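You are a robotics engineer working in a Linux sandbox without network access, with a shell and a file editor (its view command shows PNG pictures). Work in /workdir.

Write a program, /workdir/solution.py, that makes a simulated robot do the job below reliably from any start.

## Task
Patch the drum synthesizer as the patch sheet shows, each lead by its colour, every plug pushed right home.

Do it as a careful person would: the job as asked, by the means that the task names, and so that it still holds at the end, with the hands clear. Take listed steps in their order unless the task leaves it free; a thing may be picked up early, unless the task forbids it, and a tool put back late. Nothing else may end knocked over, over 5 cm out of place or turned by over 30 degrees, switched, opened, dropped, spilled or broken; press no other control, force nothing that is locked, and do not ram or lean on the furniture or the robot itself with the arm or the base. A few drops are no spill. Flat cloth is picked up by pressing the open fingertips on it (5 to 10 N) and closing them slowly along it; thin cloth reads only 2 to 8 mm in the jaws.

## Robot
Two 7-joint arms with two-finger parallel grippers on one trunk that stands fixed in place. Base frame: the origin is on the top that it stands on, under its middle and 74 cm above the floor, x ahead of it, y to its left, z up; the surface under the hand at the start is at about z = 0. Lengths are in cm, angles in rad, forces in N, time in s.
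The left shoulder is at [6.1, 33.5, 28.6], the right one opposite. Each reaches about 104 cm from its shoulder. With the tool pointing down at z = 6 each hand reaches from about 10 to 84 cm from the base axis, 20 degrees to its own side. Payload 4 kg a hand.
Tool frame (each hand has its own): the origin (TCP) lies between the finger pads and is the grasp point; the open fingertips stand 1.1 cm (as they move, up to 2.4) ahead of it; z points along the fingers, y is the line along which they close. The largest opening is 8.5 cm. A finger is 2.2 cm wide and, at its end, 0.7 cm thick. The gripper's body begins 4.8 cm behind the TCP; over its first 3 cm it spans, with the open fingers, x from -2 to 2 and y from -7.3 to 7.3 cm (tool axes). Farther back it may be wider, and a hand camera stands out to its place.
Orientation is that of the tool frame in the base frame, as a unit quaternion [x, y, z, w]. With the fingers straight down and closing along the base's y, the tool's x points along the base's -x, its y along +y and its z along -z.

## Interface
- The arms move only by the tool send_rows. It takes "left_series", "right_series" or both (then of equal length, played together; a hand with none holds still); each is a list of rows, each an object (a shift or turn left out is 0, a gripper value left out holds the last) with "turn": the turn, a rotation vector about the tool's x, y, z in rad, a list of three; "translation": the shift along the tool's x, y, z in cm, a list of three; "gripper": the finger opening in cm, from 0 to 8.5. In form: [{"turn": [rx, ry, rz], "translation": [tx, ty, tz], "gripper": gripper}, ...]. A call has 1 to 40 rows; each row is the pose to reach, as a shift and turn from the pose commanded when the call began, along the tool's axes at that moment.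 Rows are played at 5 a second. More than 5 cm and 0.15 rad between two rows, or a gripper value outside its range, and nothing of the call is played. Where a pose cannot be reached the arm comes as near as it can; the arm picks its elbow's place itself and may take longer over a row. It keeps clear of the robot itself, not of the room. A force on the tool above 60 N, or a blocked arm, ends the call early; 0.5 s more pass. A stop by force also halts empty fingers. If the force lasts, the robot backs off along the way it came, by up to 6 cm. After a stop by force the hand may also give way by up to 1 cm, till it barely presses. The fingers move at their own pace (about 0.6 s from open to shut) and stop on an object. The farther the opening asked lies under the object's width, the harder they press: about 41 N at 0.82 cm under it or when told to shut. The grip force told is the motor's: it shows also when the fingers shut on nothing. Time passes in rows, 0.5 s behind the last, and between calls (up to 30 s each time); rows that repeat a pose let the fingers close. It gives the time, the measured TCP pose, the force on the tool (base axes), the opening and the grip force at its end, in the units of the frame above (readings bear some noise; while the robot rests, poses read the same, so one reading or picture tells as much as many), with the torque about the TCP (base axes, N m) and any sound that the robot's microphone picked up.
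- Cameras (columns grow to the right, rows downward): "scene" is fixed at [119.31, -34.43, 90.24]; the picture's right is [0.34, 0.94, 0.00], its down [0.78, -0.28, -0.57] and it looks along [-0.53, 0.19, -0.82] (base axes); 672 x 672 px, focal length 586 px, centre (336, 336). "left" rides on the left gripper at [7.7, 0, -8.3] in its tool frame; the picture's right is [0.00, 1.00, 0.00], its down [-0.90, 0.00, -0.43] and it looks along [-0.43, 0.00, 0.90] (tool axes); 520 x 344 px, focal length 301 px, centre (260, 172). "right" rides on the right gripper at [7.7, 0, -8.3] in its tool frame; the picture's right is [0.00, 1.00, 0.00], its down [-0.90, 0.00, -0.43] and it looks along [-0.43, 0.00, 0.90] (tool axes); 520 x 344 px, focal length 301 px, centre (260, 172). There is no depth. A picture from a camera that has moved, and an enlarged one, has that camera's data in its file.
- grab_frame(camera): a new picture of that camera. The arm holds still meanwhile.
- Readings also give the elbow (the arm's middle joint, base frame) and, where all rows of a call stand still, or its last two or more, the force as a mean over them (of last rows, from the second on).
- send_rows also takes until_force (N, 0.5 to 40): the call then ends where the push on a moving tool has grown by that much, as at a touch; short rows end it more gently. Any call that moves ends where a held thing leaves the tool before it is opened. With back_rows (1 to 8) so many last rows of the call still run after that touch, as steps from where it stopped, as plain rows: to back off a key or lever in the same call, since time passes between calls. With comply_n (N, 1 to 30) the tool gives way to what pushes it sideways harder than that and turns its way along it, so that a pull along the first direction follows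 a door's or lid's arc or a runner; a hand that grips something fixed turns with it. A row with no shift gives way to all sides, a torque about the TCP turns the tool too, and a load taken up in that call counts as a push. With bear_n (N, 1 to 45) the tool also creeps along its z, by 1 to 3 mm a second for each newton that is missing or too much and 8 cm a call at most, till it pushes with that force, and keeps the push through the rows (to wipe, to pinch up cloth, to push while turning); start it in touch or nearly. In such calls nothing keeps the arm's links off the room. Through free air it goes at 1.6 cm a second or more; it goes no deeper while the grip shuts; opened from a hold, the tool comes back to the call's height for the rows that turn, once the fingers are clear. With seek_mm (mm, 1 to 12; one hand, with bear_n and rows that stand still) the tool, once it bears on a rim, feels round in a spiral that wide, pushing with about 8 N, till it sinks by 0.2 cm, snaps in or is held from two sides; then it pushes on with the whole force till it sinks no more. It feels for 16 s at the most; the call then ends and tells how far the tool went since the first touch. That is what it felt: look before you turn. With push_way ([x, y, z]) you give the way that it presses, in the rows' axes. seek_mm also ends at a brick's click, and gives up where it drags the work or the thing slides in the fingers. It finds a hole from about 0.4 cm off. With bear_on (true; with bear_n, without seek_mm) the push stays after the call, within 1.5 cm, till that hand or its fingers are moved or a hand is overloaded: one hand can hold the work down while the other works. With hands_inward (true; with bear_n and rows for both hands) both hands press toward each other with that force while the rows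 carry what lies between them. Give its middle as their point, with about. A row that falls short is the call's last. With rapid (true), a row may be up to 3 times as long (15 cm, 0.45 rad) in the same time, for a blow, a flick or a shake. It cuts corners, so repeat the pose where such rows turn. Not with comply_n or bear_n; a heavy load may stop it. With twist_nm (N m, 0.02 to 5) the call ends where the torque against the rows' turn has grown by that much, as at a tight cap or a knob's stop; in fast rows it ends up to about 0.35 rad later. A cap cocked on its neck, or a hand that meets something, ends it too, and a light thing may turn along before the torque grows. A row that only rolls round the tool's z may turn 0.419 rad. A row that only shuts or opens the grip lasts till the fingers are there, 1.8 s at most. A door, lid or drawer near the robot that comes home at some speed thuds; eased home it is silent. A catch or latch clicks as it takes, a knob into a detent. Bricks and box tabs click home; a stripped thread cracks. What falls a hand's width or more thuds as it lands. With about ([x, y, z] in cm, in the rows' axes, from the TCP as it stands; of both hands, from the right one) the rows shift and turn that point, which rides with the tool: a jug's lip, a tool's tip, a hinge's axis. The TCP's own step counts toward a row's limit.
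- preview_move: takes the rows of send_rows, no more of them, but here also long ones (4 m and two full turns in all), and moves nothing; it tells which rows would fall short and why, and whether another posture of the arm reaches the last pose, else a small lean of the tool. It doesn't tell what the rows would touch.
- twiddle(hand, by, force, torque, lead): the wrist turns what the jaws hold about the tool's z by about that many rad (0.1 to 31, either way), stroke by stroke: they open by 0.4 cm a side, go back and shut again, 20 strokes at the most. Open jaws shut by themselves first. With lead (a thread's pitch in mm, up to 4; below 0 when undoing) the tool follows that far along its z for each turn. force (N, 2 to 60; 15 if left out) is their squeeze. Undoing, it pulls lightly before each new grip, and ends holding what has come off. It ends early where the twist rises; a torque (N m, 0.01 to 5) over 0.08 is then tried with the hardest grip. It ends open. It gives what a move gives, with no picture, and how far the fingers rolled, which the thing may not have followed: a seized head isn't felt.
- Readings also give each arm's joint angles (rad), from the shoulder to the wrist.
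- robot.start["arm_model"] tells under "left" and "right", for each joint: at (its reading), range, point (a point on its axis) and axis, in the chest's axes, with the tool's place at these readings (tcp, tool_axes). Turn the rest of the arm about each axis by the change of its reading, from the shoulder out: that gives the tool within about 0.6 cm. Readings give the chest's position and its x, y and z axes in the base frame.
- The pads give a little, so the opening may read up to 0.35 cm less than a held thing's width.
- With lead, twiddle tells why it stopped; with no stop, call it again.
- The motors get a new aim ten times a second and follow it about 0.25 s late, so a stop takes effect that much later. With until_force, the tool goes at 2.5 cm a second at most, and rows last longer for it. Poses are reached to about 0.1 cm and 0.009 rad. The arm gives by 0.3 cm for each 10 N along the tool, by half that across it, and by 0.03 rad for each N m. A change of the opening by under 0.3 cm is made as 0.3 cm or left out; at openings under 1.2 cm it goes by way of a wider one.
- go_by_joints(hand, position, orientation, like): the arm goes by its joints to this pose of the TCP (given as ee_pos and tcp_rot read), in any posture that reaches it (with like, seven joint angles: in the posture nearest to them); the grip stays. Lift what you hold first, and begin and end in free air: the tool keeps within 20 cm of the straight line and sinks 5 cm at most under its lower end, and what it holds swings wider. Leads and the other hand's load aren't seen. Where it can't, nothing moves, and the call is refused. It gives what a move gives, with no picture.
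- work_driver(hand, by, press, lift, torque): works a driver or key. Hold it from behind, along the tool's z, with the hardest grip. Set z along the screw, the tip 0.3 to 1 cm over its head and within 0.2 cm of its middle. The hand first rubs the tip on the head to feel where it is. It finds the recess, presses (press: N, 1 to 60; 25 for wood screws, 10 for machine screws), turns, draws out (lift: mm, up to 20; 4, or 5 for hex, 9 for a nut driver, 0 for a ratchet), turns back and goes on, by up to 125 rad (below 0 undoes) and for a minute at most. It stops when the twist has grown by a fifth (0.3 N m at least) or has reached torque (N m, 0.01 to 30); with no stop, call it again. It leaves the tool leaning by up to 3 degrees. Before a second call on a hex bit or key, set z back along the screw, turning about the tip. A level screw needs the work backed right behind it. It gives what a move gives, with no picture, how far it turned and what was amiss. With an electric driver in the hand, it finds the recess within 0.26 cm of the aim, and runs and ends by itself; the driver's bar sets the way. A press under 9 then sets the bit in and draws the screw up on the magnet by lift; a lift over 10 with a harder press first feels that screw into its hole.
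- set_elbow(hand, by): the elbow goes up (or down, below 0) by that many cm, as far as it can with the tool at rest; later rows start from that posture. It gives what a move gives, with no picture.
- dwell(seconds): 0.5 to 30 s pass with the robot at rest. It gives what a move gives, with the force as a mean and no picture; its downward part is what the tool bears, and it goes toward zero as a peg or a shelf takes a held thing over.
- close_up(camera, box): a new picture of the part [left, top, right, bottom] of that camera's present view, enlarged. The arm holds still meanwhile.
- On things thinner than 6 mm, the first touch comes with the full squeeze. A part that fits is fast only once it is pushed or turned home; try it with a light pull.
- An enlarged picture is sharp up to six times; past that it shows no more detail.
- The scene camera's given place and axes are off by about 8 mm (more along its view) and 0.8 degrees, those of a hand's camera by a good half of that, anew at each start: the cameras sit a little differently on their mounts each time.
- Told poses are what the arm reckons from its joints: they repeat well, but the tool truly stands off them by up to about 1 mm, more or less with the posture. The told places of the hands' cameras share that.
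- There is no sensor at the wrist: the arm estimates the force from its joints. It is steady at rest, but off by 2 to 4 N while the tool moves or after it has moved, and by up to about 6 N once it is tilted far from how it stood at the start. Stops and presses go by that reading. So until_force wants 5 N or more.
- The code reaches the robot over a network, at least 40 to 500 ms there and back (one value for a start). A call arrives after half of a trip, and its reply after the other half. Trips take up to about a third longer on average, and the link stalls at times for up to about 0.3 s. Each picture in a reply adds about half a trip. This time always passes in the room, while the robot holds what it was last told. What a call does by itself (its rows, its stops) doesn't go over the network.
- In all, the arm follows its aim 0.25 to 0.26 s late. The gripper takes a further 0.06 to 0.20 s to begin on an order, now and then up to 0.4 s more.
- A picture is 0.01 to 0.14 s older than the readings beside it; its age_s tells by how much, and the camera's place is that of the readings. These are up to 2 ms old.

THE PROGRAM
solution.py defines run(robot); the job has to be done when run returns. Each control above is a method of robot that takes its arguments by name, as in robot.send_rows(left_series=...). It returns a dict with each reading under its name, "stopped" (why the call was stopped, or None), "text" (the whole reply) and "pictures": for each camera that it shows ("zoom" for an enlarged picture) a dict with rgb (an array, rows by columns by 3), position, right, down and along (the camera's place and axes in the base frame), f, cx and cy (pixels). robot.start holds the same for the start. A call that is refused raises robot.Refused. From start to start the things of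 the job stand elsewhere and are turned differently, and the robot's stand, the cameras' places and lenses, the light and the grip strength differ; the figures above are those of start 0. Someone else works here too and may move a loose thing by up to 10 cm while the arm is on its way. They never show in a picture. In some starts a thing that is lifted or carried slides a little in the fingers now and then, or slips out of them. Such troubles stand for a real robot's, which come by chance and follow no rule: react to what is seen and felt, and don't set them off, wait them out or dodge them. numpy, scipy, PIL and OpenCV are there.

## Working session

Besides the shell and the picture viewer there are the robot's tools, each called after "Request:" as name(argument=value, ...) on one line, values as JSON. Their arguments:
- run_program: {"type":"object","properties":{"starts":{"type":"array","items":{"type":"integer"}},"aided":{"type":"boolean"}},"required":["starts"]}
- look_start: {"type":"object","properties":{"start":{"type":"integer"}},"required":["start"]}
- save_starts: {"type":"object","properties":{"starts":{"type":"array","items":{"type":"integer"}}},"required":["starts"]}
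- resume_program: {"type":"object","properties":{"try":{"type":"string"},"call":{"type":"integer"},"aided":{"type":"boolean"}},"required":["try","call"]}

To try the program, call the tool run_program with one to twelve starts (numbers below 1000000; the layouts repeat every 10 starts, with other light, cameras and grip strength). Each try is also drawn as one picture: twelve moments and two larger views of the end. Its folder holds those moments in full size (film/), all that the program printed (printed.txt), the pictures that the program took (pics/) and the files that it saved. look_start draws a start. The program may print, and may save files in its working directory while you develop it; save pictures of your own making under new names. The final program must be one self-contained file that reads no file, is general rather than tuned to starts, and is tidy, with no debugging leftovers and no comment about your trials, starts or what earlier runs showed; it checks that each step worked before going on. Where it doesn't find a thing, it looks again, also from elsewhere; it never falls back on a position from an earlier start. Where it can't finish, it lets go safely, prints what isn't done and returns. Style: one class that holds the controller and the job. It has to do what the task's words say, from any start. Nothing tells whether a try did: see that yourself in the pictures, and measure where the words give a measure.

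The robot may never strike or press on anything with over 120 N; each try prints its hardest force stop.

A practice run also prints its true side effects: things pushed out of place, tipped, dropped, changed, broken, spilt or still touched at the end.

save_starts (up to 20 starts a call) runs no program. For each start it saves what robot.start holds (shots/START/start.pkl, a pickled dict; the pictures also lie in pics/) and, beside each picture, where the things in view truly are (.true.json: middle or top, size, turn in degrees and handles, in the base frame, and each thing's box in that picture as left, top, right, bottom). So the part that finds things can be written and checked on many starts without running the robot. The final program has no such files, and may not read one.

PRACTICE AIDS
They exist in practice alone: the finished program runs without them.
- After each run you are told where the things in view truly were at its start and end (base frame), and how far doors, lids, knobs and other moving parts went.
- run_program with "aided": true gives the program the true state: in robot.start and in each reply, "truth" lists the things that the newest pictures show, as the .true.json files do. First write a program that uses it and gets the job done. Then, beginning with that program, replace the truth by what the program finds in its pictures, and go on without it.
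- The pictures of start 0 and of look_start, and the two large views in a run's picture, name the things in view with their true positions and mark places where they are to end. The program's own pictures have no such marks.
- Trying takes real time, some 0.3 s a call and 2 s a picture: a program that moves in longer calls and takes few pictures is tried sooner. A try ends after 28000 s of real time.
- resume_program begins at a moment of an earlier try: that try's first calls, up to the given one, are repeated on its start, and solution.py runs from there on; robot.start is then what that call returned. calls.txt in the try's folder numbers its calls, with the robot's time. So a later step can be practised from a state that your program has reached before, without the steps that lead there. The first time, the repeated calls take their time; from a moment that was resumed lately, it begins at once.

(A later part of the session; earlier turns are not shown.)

```bash
cd /workdir && wc -l src/*.py dbg.py && cat src/1_head.py src/2_init.py
```

```text
  194 src/1_head.py
   19 src/2_init.py
  294 src/3_move.py
  387 src/4_see.py
  535 src/5_job.py
   92 dbg.py
 1521 total
"""Patch the drum synthesizer as its patch sheet shows.

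Each plug is picked up by its barrel, stood up in the fingers against the synthesizer's front
edge, measured there with the hand camera and pushed into its jack until it snaps home.
Lengths are in cm and angles in rad. A pose is a pair (position, axes as columns).
"""
from types import SimpleNamespace

import cv2
import numpy as np
from scipy.optimize import least_squares
from scipy.spatial.transform import Rotation

HANDS = ('left', 'right')
UP = np.array([0., 0., 1.])
DEG = np.pi / 180

# A plug, from its shoulder (where the pin leaves the barrel), and its cable.
PIN, BARREL, RELIEF, CABLE = 3.0, 3.4, 1.25, 45.
RADIUS, LYING, THIN = 0.7, 0.67, 0.22
# Points on one side of its outline: behind the shoulder, to the side, round the end; outward to the side, ahead.
BODY_OUTLINE = np.array([*((s, RADIUS, 0, 1, 0) for s in (0.3, 0.7, 1.2, 1.8, 2.4, 3.0)),
                         (3.85, 0.45, 0, 1, 0), (4.15, 0.4, 0, 1, 0), (4.45, 0.36, 0, 1, 0),
                         (0.02, 0.4, 0.5, 0.1, 1), (0.02, 0.46, 0.44, 0.1, 1), (0.02, 0.52, 0.37, 0.2, 1),
                         (3.38, 0.57, -0.34, 0.3, -0.95), (3.36, 0.62, -0.26, 0.4, -0.9), (4.65, 0.28, -0.19, 0.3, -0.95)])
PIN_OUTLINE = np.array([(-0.8, 0.32, 0, 1, 0), (-1.7, 0.32, 0, 1, 0), (-2.4, 0.32, 0, 1, 0),
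                        (-2.95, 0.04, 0.18, 0, 1), (-2.95, 0.12, 0.14, 0.2, 1)])
HUES = {'red': 2., 'orange': 25., 'yellow': 50., 'green': 132., 'blue': 220.}
COLOURS = (*HUES, 'white')

# The synthesizer, from the middle of its jacks: x along the rows, y to the back, z up.
JACKS = np.array([[3.83 * (k - 3.5), y, 0.] for y in (3.25, -3.25) for k in range(8)])
FRONT, BACK, END, HEIGHT, MAT = -7.87, 11.2, 17.2, 5.6, 1.1
MAT_SIZE = np.array([68., 36.])
SYNTH_PARTS = (((-END, FRONT, -9), (END, BACK, 0)), ((-6, 7.3, 0), (14.5, 9.9, 2)),
               ((-END, FRONT - 0.4, -9), (1.4 - END, BACK, 0.4)), ((END - 1.4, FRONT - 0.4, -9), (END, BACK, 0.4)))
CORNERS = np.array([(x, y, 0.4) for x in (-END, END) for y in (FRONT - 0.4, BACK)])

# The sheet, from the middle of its foot: x to the right, y up the paper.
SHEET_SIZE, SHEET_LEAN = np.array([42., 29.7]), 32 * DEG
MARKS = np.array([[4.84 * (k - 3.5), y] for y in (21.85, 14.15) for k in range(8)])

# The gripper, in the tool frame. Sections of the fingers: z, half width in x, thickness in y.
PAD, TIP = 1.1, 2.43
SECTIONS = ((TIP, PAD, 0.68), (1.75, PAD, 1.35), (0.7, PAD, 1.35), (-0.4, PAD, 1.35), (-1.5, 1.4, 1.45),
            (-2.1, 1.4, 2.85), (-3.6, 1.75, 3.9), (-5.1, 1.75, 4.9), (-6.6, 1.75, 5.95), (-8.4, 2., 5.95))
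BALLS = np.array([[0, 0, -6.8, 2], [0, 0, -12.5, 4.3], [0, 0, -17, 4.8], [0, 0, -22, 4.8], [-3.7, 0, -10.3, 2.6],
                  [8.2, 0, -10, 2.2], [5.5, 2.2, -15.4, 3.2], [5.5, -2.2, -15.4, 3.2]])
HOOKS = np.array([[0, 0, TIP], [0, 6.6, -6.6], [0, -6.6, -6.6], [10, 0, -8.4]])
GRIP_AT, NECK, AJAR, EASY = 1.5, 3.9, 2.4, 2.6
DODGES = np.array([[0, 0.9, 0], [0, -0.7, 0], [0.8, 0, 0], [-0.8, 0, 0], [0, 0.4, 1.4], [0, 0.4, -1.4], [0, 0, 0]])
SIGHT = np.array([-0.3, 0, 0.954])
REST = -0.12, 0, 1.35, 0, 1.95


def unit(v):
    v = np.asarray(v, float)
    return v / np.maximum(np.linalg.norm(v, axis=-1, keepdims=True), 1e-9)


def length(v):
    return np.sqrt(np.einsum('...i,...i', v, v))


def dot(a, b):
    return (a * b).sum(-1, keepdims=True)


def apply(R, v):
    return (R @ np.asarray(v, float)[..., None])[..., 0]


def turn(axis, angle):
    """Rotation matrices about unit axes."""
    K = np.cross(np.eye(3), np.asarray(axis, float)[..., None, :])
    angle = np.asarray(angle, float)[..., None, None]
    return np.eye(3) + np.sin(angle) * K + (1 - np.cos(angle)) * (K @ K)


def heading(yaw, pitch=0.):
    yaw, pitch = np.broadcast_arrays(yaw, pitch)
    return np.stack([np.cos(yaw) * np.cos(pitch), np.sin(yaw) * np.cos(pitch), np.sin(pitch)], -1)


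def axes(z, x):
    """The frame with this z whose x is as near to the given one as can be."""
    z, x = np.broadcast_arrays(unit(z), x)
    x = unit(x - z * dot(x, z))
    return np.stack([x, np.cross(z, x), z], -1)


def tool(yaw, tilt):
    """Tool axes with x towards yaw and the fingers tilted that way from straight down."""
    return axes(heading(yaw, tilt - np.pi / 2), heading(yaw, tilt))


def bearing(v):
    return np.arctan2(v[..., 1], v[..., 0])


def grid(*values):
    return [g.ravel() for g in np.meshgrid(*values, indexing='ij')]


def ramp(x, low, high):
    return np.clip((x - low) / (high - low), 0, 1)


def box_distance(points, low, high):
    out = np.maximum(np.asarray(low) - points, points - np.asarray(high))
    return length(np.maximum(out, 0)) + np.minimum(out.max(-1), 0)


def rod_distance(points, rods):
    """The distance to the nearest of some rods, each given by its two ends and its radius."""
    nearest = np.full(points.shape[:-1], np.inf)
    for a, b, radius in rods:
        along = np.clip((points - a) @ (b - a) / np.sum((b - a) ** 2), 0, 1)
        nearest = np.minimum(nearest, length(points - a - along[..., None] * (b - a)) - radius)
    return nearest


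def project(view, points):
    d = (points - view.at) @ view.axes
    return view.centre + view.f * d[..., :2] / np.maximum(d[..., 2:], 0.1)


def rays(view, pixels):
    d = (np.asarray(pixels, float) - view.centre) / view.f
    return unit(d @ view.axes[:, :2].T + view.axes[:, 2])


def at_height(view, pixels, z):
    ray = rays(view, pixels)
    return view.at + ray * (z - view.at[2]) / np.minimum(ray[..., 2:], -0.05)


def in_view(view, points, margin=0.):
    pixels = project(view, points)
    return np.all((pixels > margin) & (pixels < np.array(view.rgb.shape[1::-1]) - margin), -1)


def sample(image, pixels):
    flat = (pixels.reshape(len(pixels), -1, 2) - 0.5).astype(np.float32)
    values = cv2.remap(image, flat, None, cv2.INTER_LINEAR, borderMode=cv2.BORDER_REPLICATE)
    return values.reshape(pixels.shape[:-1] + image.shape[2:])


def flatten(view, image, middle, right, down, size, scale):
    """The image as it lies on a rectangle in space, at scale pixels a cm."""
    shape = np.round(np.asarray(size) * scale).astype(int)
    corner = middle - right * (shape[0] - 1) / 2 / scale - down * (shape[1] - 1) / 2 / scale
    lens = np.array([[view.f, 0, view.centre[0] - 0.5], [0, view.f, view.centre[1] - 0.5], [0, 0, 1]])
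    warp = lens @ view.axes.T @ np.column_stack([right / scale, down / scale, corner - view.at])
    return cv2.warpPerspective(image, warp, tuple(shape), flags=cv2.INTER_LINEAR | cv2.WARP_INVERSE_MAP,
                               borderMode=cv2.BORDER_REPLICATE)


def blur(image, sigma):
    return cv2.GaussianBlur(image, (0, 0), max(sigma, 0.3))


def peak(image):
    """The highest value and its place (column, row), to a fraction of a pixel."""
    row, col = np.unravel_index(image[1:-1, 1:-1].argmax(), np.subtract(image.shape, 2))
    near = image[row:row + 3, col:col + 3]
    shift = [np.clip((c - a) / max(4 * b - 2 * a - 2 * c, 1e-9), -0.5, 0.5) for a, b, c in (near[1], near[:, 1])]
    return near[1, 1], np.array([col, row]) + 1 + shift


def maximise(score, start, spread, rng, rounds=12, tries=300):
    """Cross-entropy search; score takes one candidate a row."""
    best, mean, cov = np.array(start, float), np.array(start, float), np.diag(np.square(spread))
    for _ in range(rounds):
        candidates = np.vstack([best, rng.multivariate_normal(mean, cov, tries)])
        values = score(candidates)
        elite = candidates[np.argsort(-values)[:tries // 10]]
        best, mean, cov = elite[0], elite.mean(0), 0.25 * cov + np.cov(elite.T)
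    return best, values.max()


def make_plug(colour, shoulder, axis, score=0.):
    return SimpleNamespace(colour=colour, shoulder=shoulder, axis=axis, score=score)


def behind(plug, distance):
    """The point of a plug's axis that far behind its shoulder."""
    return plug.shoulder - distance * plug.axis


class Setback(Exception):
    """A step did not work out."""


class Patcher:
    """The controller of both arms, and the job."""

    def __init__(self, robot):
        self.robot, self.readings = robot, robot.start
        self.rng = np.random.default_rng(0)
        self.arms = {hand: self.read_arm(hand) for hand in HANDS}
        self.aim = {hand: self.pose(hand) for hand in HANDS}
        self.hand, self.held, self.anchor = HANDS[0], None, None
        self.mount_error = {camera: np.zeros(6) for camera in ('scene', *HANDS)}
        self.first_view = {camera: self.make_view(camera, raw) for camera, raw in robot.start['pictures'].items()}
        self.mount = {}
        for hand in HANDS:
            (p, R), (at, turned) = self.pose(hand), self.first_view[hand].told
            self.mount[hand] = R.T @ (at - p), R.T @ turned
        self.synth = self.mat = self.sheet = self.portrait = None
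        self.patch, self.seated, self.snapped = {}, set(), 0
        self.loose = {colour: [] for colour in COLOURS}
        self.setbacks = dict.fromkeys(COLOURS, 0)
```

```bash
cd /workdir && cat src/3_move.py
```

```text
    # ------------------------------------------------------------------ controller

    def pose(self, hand=None):
        hand = hand or self.hand
        return (np.array(self.readings[hand + '_ee_pos'], float),
                Rotation.from_quat(self.readings[hand + '_tcp_rot']).as_matrix())

    def angles(self, hand=None):
        return np.array(self.readings[(hand or self.hand) + '_joint angles'], float)

    def opening(self):
        return self.readings[self.hand + '_gripper_width']

    def command(self, control, aim, **arguments):
        """Make a call that moves the working hand; tell whether it was stopped."""
        self.readings = control(**arguments)
        stopped = bool(self.readings['stopped'])
        self.aim[self.hand] = self.pose() if stopped or 'bear_n' in arguments else aim
        heard = str(self.readings.get('heard'))
        self.snapped += heard.count('snap') - heard.count('pop')
        if self.held and self.opening() < 0.1:
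            self.held = None
            raise Setback('the plug slipped out of the fingers')
        return stopped

    def rows(self, poses, opening=None, **options):
        p, R = self.aim[self.hand]
        grip = {} if opening is None else {'gripper': float(opening)}
        series = [{'translation': ((at - p) @ R).tolist(),
                   'turn': Rotation.from_matrix(R.T @ turned).as_rotvec().tolist(), **grip} for at, turned in poses]
        return self.command(self.robot.send_rows, poses[-1], **{self.hand + '_series': series}, **options)

    def grip(self, opening):
        self.rows([self.aim[self.hand]], opening)

    def slide(self, p, R=None, step=2.5, **options):
        """Go straight to a pose; tell whether something stopped the hand."""
        start, turned = self.aim[self.hand]
        spin = np.zeros(3) if R is None else Rotation.from_matrix(turned.T @ R).as_rotvec()
        count = int(max(length(p - start) / step, length(spin) / 0.1)) + 1
        poses = [(start + t * (p - start), turned @ turn(unit(spin), t * length(spin)))
                 for t in np.arange(1, count + 1) / count]
        return any(self.rows(poses[k:k + 40], **options) for k in range(0, count, 40))

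    def move(self, p, R=None, **options):
        """Go straight to a pose through free air."""
        if self.slide(p, R, **options):
            raise Setback('the hand met something')
        if length(self.pose()[0] - p) > 1:
            self.leap(self.angles(), self.pose())
            raise Setback('the arm fell short')

    def rise(self, by, **options):
        self.move(self.aim[self.hand][0] + by * UP, **options)

    def leap(self, q, pose=None, halvings=2):
        """Go by the joints; tell whether something stopped the arm."""
        p, R = pose or self.forward(q)[:2]
        try:
            return self.command(self.robot.go_by_joints, (p, R), hand=self.hand, position=p.tolist(),
                                orientation=Rotation.from_matrix(R).as_quat().tolist(), like=q.tolist())
        except self.robot.Refused:
            if not halvings:
                raise Setback('the arm has no way there') from None
            return self.leap((self.angles() + q) / 2, None, halvings - 1) or self.leap(q, pose, halvings - 1)

    def jump(self, q, pose=None):
        """Go by the joints in pieces: short ones among the cables, turning back if one of them pulls."""
        p, R, _ = self.forward(np.linspace(self.angles(), q, 12))
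        among = bool(self.seated) and self.headroom(p, R).min() < -4
        sweep = length(np.diff(p[:, None] + HOOKS @ R.swapaxes(1, 2), axis=0)).sum(0).max()
        count = int(max(abs(q - self.angles())[:6].max() / 1.1, among * sweep / 14)) + 1
        nodes = np.linspace(self.angles(), q, count + 1)
        for k in range(1, count + 1):
            stopped = self.leap(nodes[k], pose if k == count else None)
            if stopped or (among and length(np.array(self.readings[self.hand + '_wrist_force'])) > 15):
                self.leap(nodes[k - 1])
                raise Setback('the arm met something')

    def climb(self):
        """Rise out of the cables; if one hangs on the hand, tip the hand till it slides off."""
        start, turned = self.aim[self.hand]
        for spin in DODGES:
            by = -self.headroom(*self.aim[self.hand]) if self.seated else 0
            if by < 1.5 or not self.slide(self.aim[self.hand][0] + by * UP, until_force=10):
                return
            R = turned @ turn(unit(spin), length(spin))
            low = np.array([*start[:2], max(self.pose()[0][2] - 5, start[2])])
            self.slide(low, turned, until_force=12)
            self.slide(low + 14 * (R - turned)[:, 2] * [1, 1, 0], R, until_force=12)
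        raise Setback('a cable holds the hand')

    # ------------------------------------------------------------------ kinematics

    def read_arm(self, hand):
        """The joints and the tool of an arm with all its angles at zero."""
        model, chest = self.robot.start['arm_model'][hand], np.array(self.robot.start['chest position'])
        R, t, points, ways = np.eye(3), np.zeros(3), [], []
        for axis, point, angle in zip(unit(model['axis']), np.array(model['point']), model['at']):
            points.append(R @ point + t + chest)
            ways.append(R @ axis)
            back = turn(axis, -angle)
            R, t = R @ back, t + R @ (point - back @ point)
        tcp, turned = R @ model['tcp'] + t + chest, R @ np.transpose(model['tool_axes'])
        return SimpleNamespace(points=points, ways=ways, tcp=tcp, axes=axes(turned[:, 2], turned[:, 0]),
                               range=np.transpose(model['range']), shoulder=np.array([*points[0][:2], points[1][2]]),
                               links=np.diff([points[1][2], points[3][2], points[5][2], tcp[2]]))

    def forward(self, q, hand=None):
        """The tool's position and axes at these joint angles, and the places of the joints."""
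        arm = self.arms[hand or self.hand]
        R, t, joints = np.eye(3), np.zeros(q.shape[:-1] + (3,)), []
        for point, way, angle in zip(arm.points, arm.ways, np.moveaxis(q, -1, 0)):
            joints.append(R @ point + t)
            R = R @ turn(way, angle)
            t = joints[-1] - R @ point
        return R @ arm.tcp + t, R @ arm.axes, np.stack(joints, -2)

    def inverse(self, p, R, swing, flip):
        """Joint angles for a pose with the elbow swung from upright, as if the links had no offsets."""
        def euler(M, sign):
            return np.stack([np.arctan2(sign * M[..., 1, 2], sign * M[..., 0, 2]),
                             sign * np.arccos(np.clip(M[..., 2, 2], -1, 1)),
                             np.arctan2(sign * M[..., 2, 1], -sign * M[..., 2, 0])], -1)

        arm = self.arms[self.hand]
        upper, fore, hand = arm.links
        reach = p - hand * R[..., 2] - arm.shoulder
        far, way = np.clip(length(reach), upper - fore + 0.01, upper + fore - 0.01), unit(reach)
        bend = np.arccos((far ** 2 - upper ** 2 - fore ** 2) / (2 * upper * fore))
        rise = np.arccos((far ** 2 + upper ** 2 - fore ** 2) / (2 * far * upper))[..., None]
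        side = unit(np.cross(UP, way))
        out = np.cos(swing)[..., None] * np.cross(way, side) + np.sin(swing)[..., None] * side
        frame = axes(np.cos(rise) * way + np.sin(rise) * out, way)
        one, other = euler(frame, 1), euler(frame, -1)
        shoulder = np.where(abs(one).sum(-1, keepdims=True) < abs(other).sum(-1, keepdims=True), one, other)
        wrist = euler((frame @ turn([0, 1, 0], bend)).swapaxes(-1, -2) @ R @ arm.axes.T, flip)
        bend = np.broadcast_to(bend[..., None], wrist.shape)[..., :1]
        return np.concatenate([shoulder, bend, wrist], -1) * np.sign(np.sum(arm.ways, 1))

    # ------------------------------------------------------------------ room and ways

    def links(self, hand):
        """An arm as it stands now, as rods."""
        p, _, joints = self.forward(self.angles(hand), hand)
        corners = joints[1] * [1, 1, 0], joints[1], joints[3], joints[5], p
        return [(a, b, 6) for a, b in zip(corners, corners[1:])]

    def room(self, points):
        """How far points are from the synthesizer, the seated plugs, the sheet and the rest of the robot."""
        at = self.from_synth(points)
        rods = [(a, b, radius + 2) for a, b, radius in self.links(self.other_hand())[1:]]
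        rods += [(0 * UP, 100 * UP, 6), *((arm.shoulder * [1, 1, 0], arm.shoulder, 6) for arm in self.arms.values())]
        gap = np.min([rod_distance(points, rods), self.sheet_distance(points), box_distance(at, *SYNTH_PARTS[0])], 0)
        near = box_distance(at, *SYNTH_PARTS[0]) < 9
        plugs = [(JACKS[jack], JACKS[jack] + BARREL * UP, RADIUS) for jack in self.seated]
        plugs += [(JACKS[jack], JACKS[jack] + (BARREL + RELIEF) * UP, 0.35) for jack in self.seated]
        gap[near] = np.min([gap[near], rod_distance(at[near], plugs),
                            *(box_distance(at[near], *part) for part in SYNTH_PARTS[1:])], 0)
        return gap

    def headroom(self, p, R):
        """How far the gripper is over the highest that the cables of the seated plugs may stand."""
        points = self.from_synth(p[..., None, :] + HOOKS @ R.swapaxes(-1, -2))
        top = np.full(points.shape[:-1], 3.)
        for colour, jacks in self.patch.items():
            seated = list(self.seated.intersection(jacks))
            if seated and not (self.held and self.held.colour == colour):
                off = length(points[..., :2] - JACKS[seated, :2].mean(0))
                top = np.maximum(top, 11 + 7 * len(seated) - 0.04 * off ** 2)
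        return (points[..., 2] - top).min(-1) - (3 if self.held else 0)

    def other_hand(self):
        return HANDS[self.hand == HANDS[0]]

    @staticmethod
    def hull(p, R, opening):
        """Balls that outline the gripper at these poses: their middles and their radii."""
        points = np.array([(x * wide, side * thick, z) for z, wide, thick in SECTIONS
                           for side in (-1, 1) for x in (-1, 0, 1)])
        spread = np.sign(points[:, 1]) * np.interp(points[:, 2], (-8.4, -2), (0.1, 0.5))
        points = points + np.asarray(opening)[..., None, None] * spread[:, None] * [0, 1, 0]
        points = np.concatenate([points, np.broadcast_to(BALLS[:, :3], points.shape[:-2] + (len(BALLS), 3))], -2)
        return p[..., None, :] + points @ R.swapaxes(-1, -2), np.r_[np.zeros(len(spread)), BALLS[:, 3]]

    def hand_room(self, p, R, opening, skip=0):
        """The room round the gripper, but for the first points of its hull; no corner may poke in between them."""
        points, radii = self.hull(p, R, opening)
        spikes = self.on_synth(np.vstack([CORNERS, JACKS[list(self.seated)] + (BARREL + RELIEF) * UP]))
        x, y, z = np.moveaxis((spikes - p[:, None]) @ R, -1, 0)
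        along, wide, thick = np.array(SECTIONS[::-1]).T
        spread = np.interp(z, (-8.4, -2), (0.1, 0.5)) * np.reshape(opening, (-1, 1))
        poke = np.max([abs(x) - np.interp(z, along, wide), abs(y) - np.interp(z, along, thick) - spread, z - TIP], 0)
        return np.minimum((self.room(points[:, skip:]) - radii[skip:]).min(1), poke.min(1) - 0.2)

    def arm_room(self, joints):
        """The room round the links. They also stay well over the table and in front of the shoulders."""
        t = np.array([0, 0.25, 0.5, 0.75, 1])[:, None]
        elbow, wrist = joints[..., 3:4, :], joints[..., 5:6, :]
        points = np.concatenate([elbow + t * (wrist - elbow), elbow + 0.35 * (joints[..., 1:2, :] - elbow)], -2)
        back = max(self.from_synth(arm.shoulder)[1] for arm in self.arms.values()) + 15
        return np.min([self.room(points), points[..., 2] - 5, back - self.from_synth(points)[..., 1],
                       points[..., 0] + 18], 0).min(-1) - 5

    def postures(self, p, R):
        """For each chain of poses, the cost of the best posture to follow it in, and its first joint angles."""
        swing, flip = grid(np.arange(-90, 91, 15) * DEG, (1, -1))
        p, R, aim, (low, high) = p[:, None], R[:, None], p[:, None], self.arms[self.hand].range
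        for _ in range(3):
            q = self.inverse(aim, R, swing[:, None], flip[:, None])
            reached, _, joints = self.forward(q)
            aim = aim + p - reached
        margin, gap = np.minimum(q - low, high - q).min((2, 3)), self.arm_room(joints).min(2)
        good = (length(reached - p).max(2) < 0.4) & (margin > 0.08) & (gap > 1) & (q[..., 3].min(2) > 0.3)
        good &= abs(np.diff(q, axis=2)).max((2, 3), initial=0) < 1.3
        way = abs(q[:, :, 0] - self.angles())
        cost = (0.4 * swing ** 2 + 1.5 * ramp(margin, 0.4, 0.08) ** 2 + ramp(gap, 5, 1) + 0.3 * (flip < 0)
                + 0.15 * way.max(-1) + 0.05 * way.sum(-1))
        cost = np.where(good, cost, np.inf)
        return cost.min(1), q[np.arange(len(q)), cost.argmin(1), 0]

    def choose(self, cost, R, *places):
        """The cheapest of many ways to lead the tool, with axes R, through places; None if none can be done."""
        chains, order, best = np.stack(places, 1), np.argsort(cost), None
        order = order[np.isfinite(cost[order])]
        for k in range(0, len(order), 40):
            batch = order[k:k + 40]
            if best and best.cost < cost[batch[0]] + 0.3:
                break
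            extra, q = self.postures(chains[batch], R[batch, None])
            i = (cost[batch] + extra).argmin()
            if cost[batch[i]] + extra[i] < (best.cost if best else np.inf):
                best = SimpleNamespace(cost=cost[batch[i]] + extra[i], index=batch[i], q=q[i], R=R[batch[i]],
                                       places=chains[batch[i]])
        return best

    def route(self, goal):
        """Postures that lead to the goal clear of everything; a held lead is not strained or led off the table."""
        def margins(q):
            p, R, joints = self.forward(q)
            points, radii = self.hull(p, R, self.opening())
            if self.held:
                points[..., 1, :] = p + R @ behind(self.held, -PIN)
            points, radii = points[..., few, :], radii[few]
            hard = np.minimum(self.room(points), points[..., 2] - MAT) - radii
            slack = 65 - p[..., 2]
            if self.held:
                slack = 26 - p[..., 2] if self.anchor is None else CABLE - 10 - length(p - self.anchor)
                slack = np.minimum(slack, 2 * (self.inland(p) - 4))
            return np.stack([np.minimum(hard.min(-1), self.arm_room(joints)), self.headroom(p, R), slack], -1)

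        def shortfall(vias):
            nodes = np.clip(vias.reshape(len(vias), -1, 7), low + 0.1, high - 0.1)
            nodes = np.concatenate([np.tile(start, (len(nodes), 1, 1)), nodes, np.tile(goal, (len(nodes), 1, 1))], 1)
            legs = np.diff(nodes, axis=1)
            path = nodes[:, :-1, None] + np.linspace(0, 1, 15)[1:, None] * legs[:, :, None]
            return np.maximum(wanted - margins(path), 0).max((1, 2)), abs(legs).max(2).sum(1), nodes[0, 1:]

        def score(vias):
            short, way, _ = shortfall(vias)
            return -short @ [2, 0.3, 0.5] - way

        start, (low, high) = self.angles(), self.arms[self.hand].range
        few = np.r_[0, 1, 2, 3, 5, 30, 32, 33, 35, 48, 50, 51, 53, -len(BALLS):0]
        wanted = np.minimum([4, 0, 0], margins(np.array([start, goal])).min(0) - 0.3)
        short, _, nodes = shortfall(np.zeros((1, 0)))
        for count in (1, 2):
            if np.all(short[0] < [1, 2, 3]):
                break
            vias = np.linspace(start, goal, count + 2)[1:-1].ravel()
            spread = np.tile(0.3 + 0.2 * abs(goal - start), count)
            short, _, nodes = shortfall(maximise(score, vias, spread, self.rng, 6 * count, 100)[0][None])
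        if short[0, 0] > min(2.5, wanted[0]) or short[0, 2] > 10:
            raise Setback('there is no clear way')
        return nodes

    def travel(self, plan):
        """Go to the first pose of a plan."""
        if not plan:
            raise Setback('it is out of reach')
        if not self.held:
            self.climb()
        nodes = self.route(plan.q) if self.sheet else [plan.q]
        for node in nodes[:-1]:
            self.jump(node)
        self.jump(plan.q, (plan.places[0], plan.R))

    def rest(self, swing=0.):
        """Fold the working arm up, out of the way and out of the scene camera's view."""
        q = np.array([swing, *REST, np.copysign(np.pi / 2, self.angles()[6])])
        if abs(q - self.angles()).max() > 0.2:
            p, R, _ = self.forward(q)
            self.travel(SimpleNamespace(q=q, R=R, places=[p]))
```

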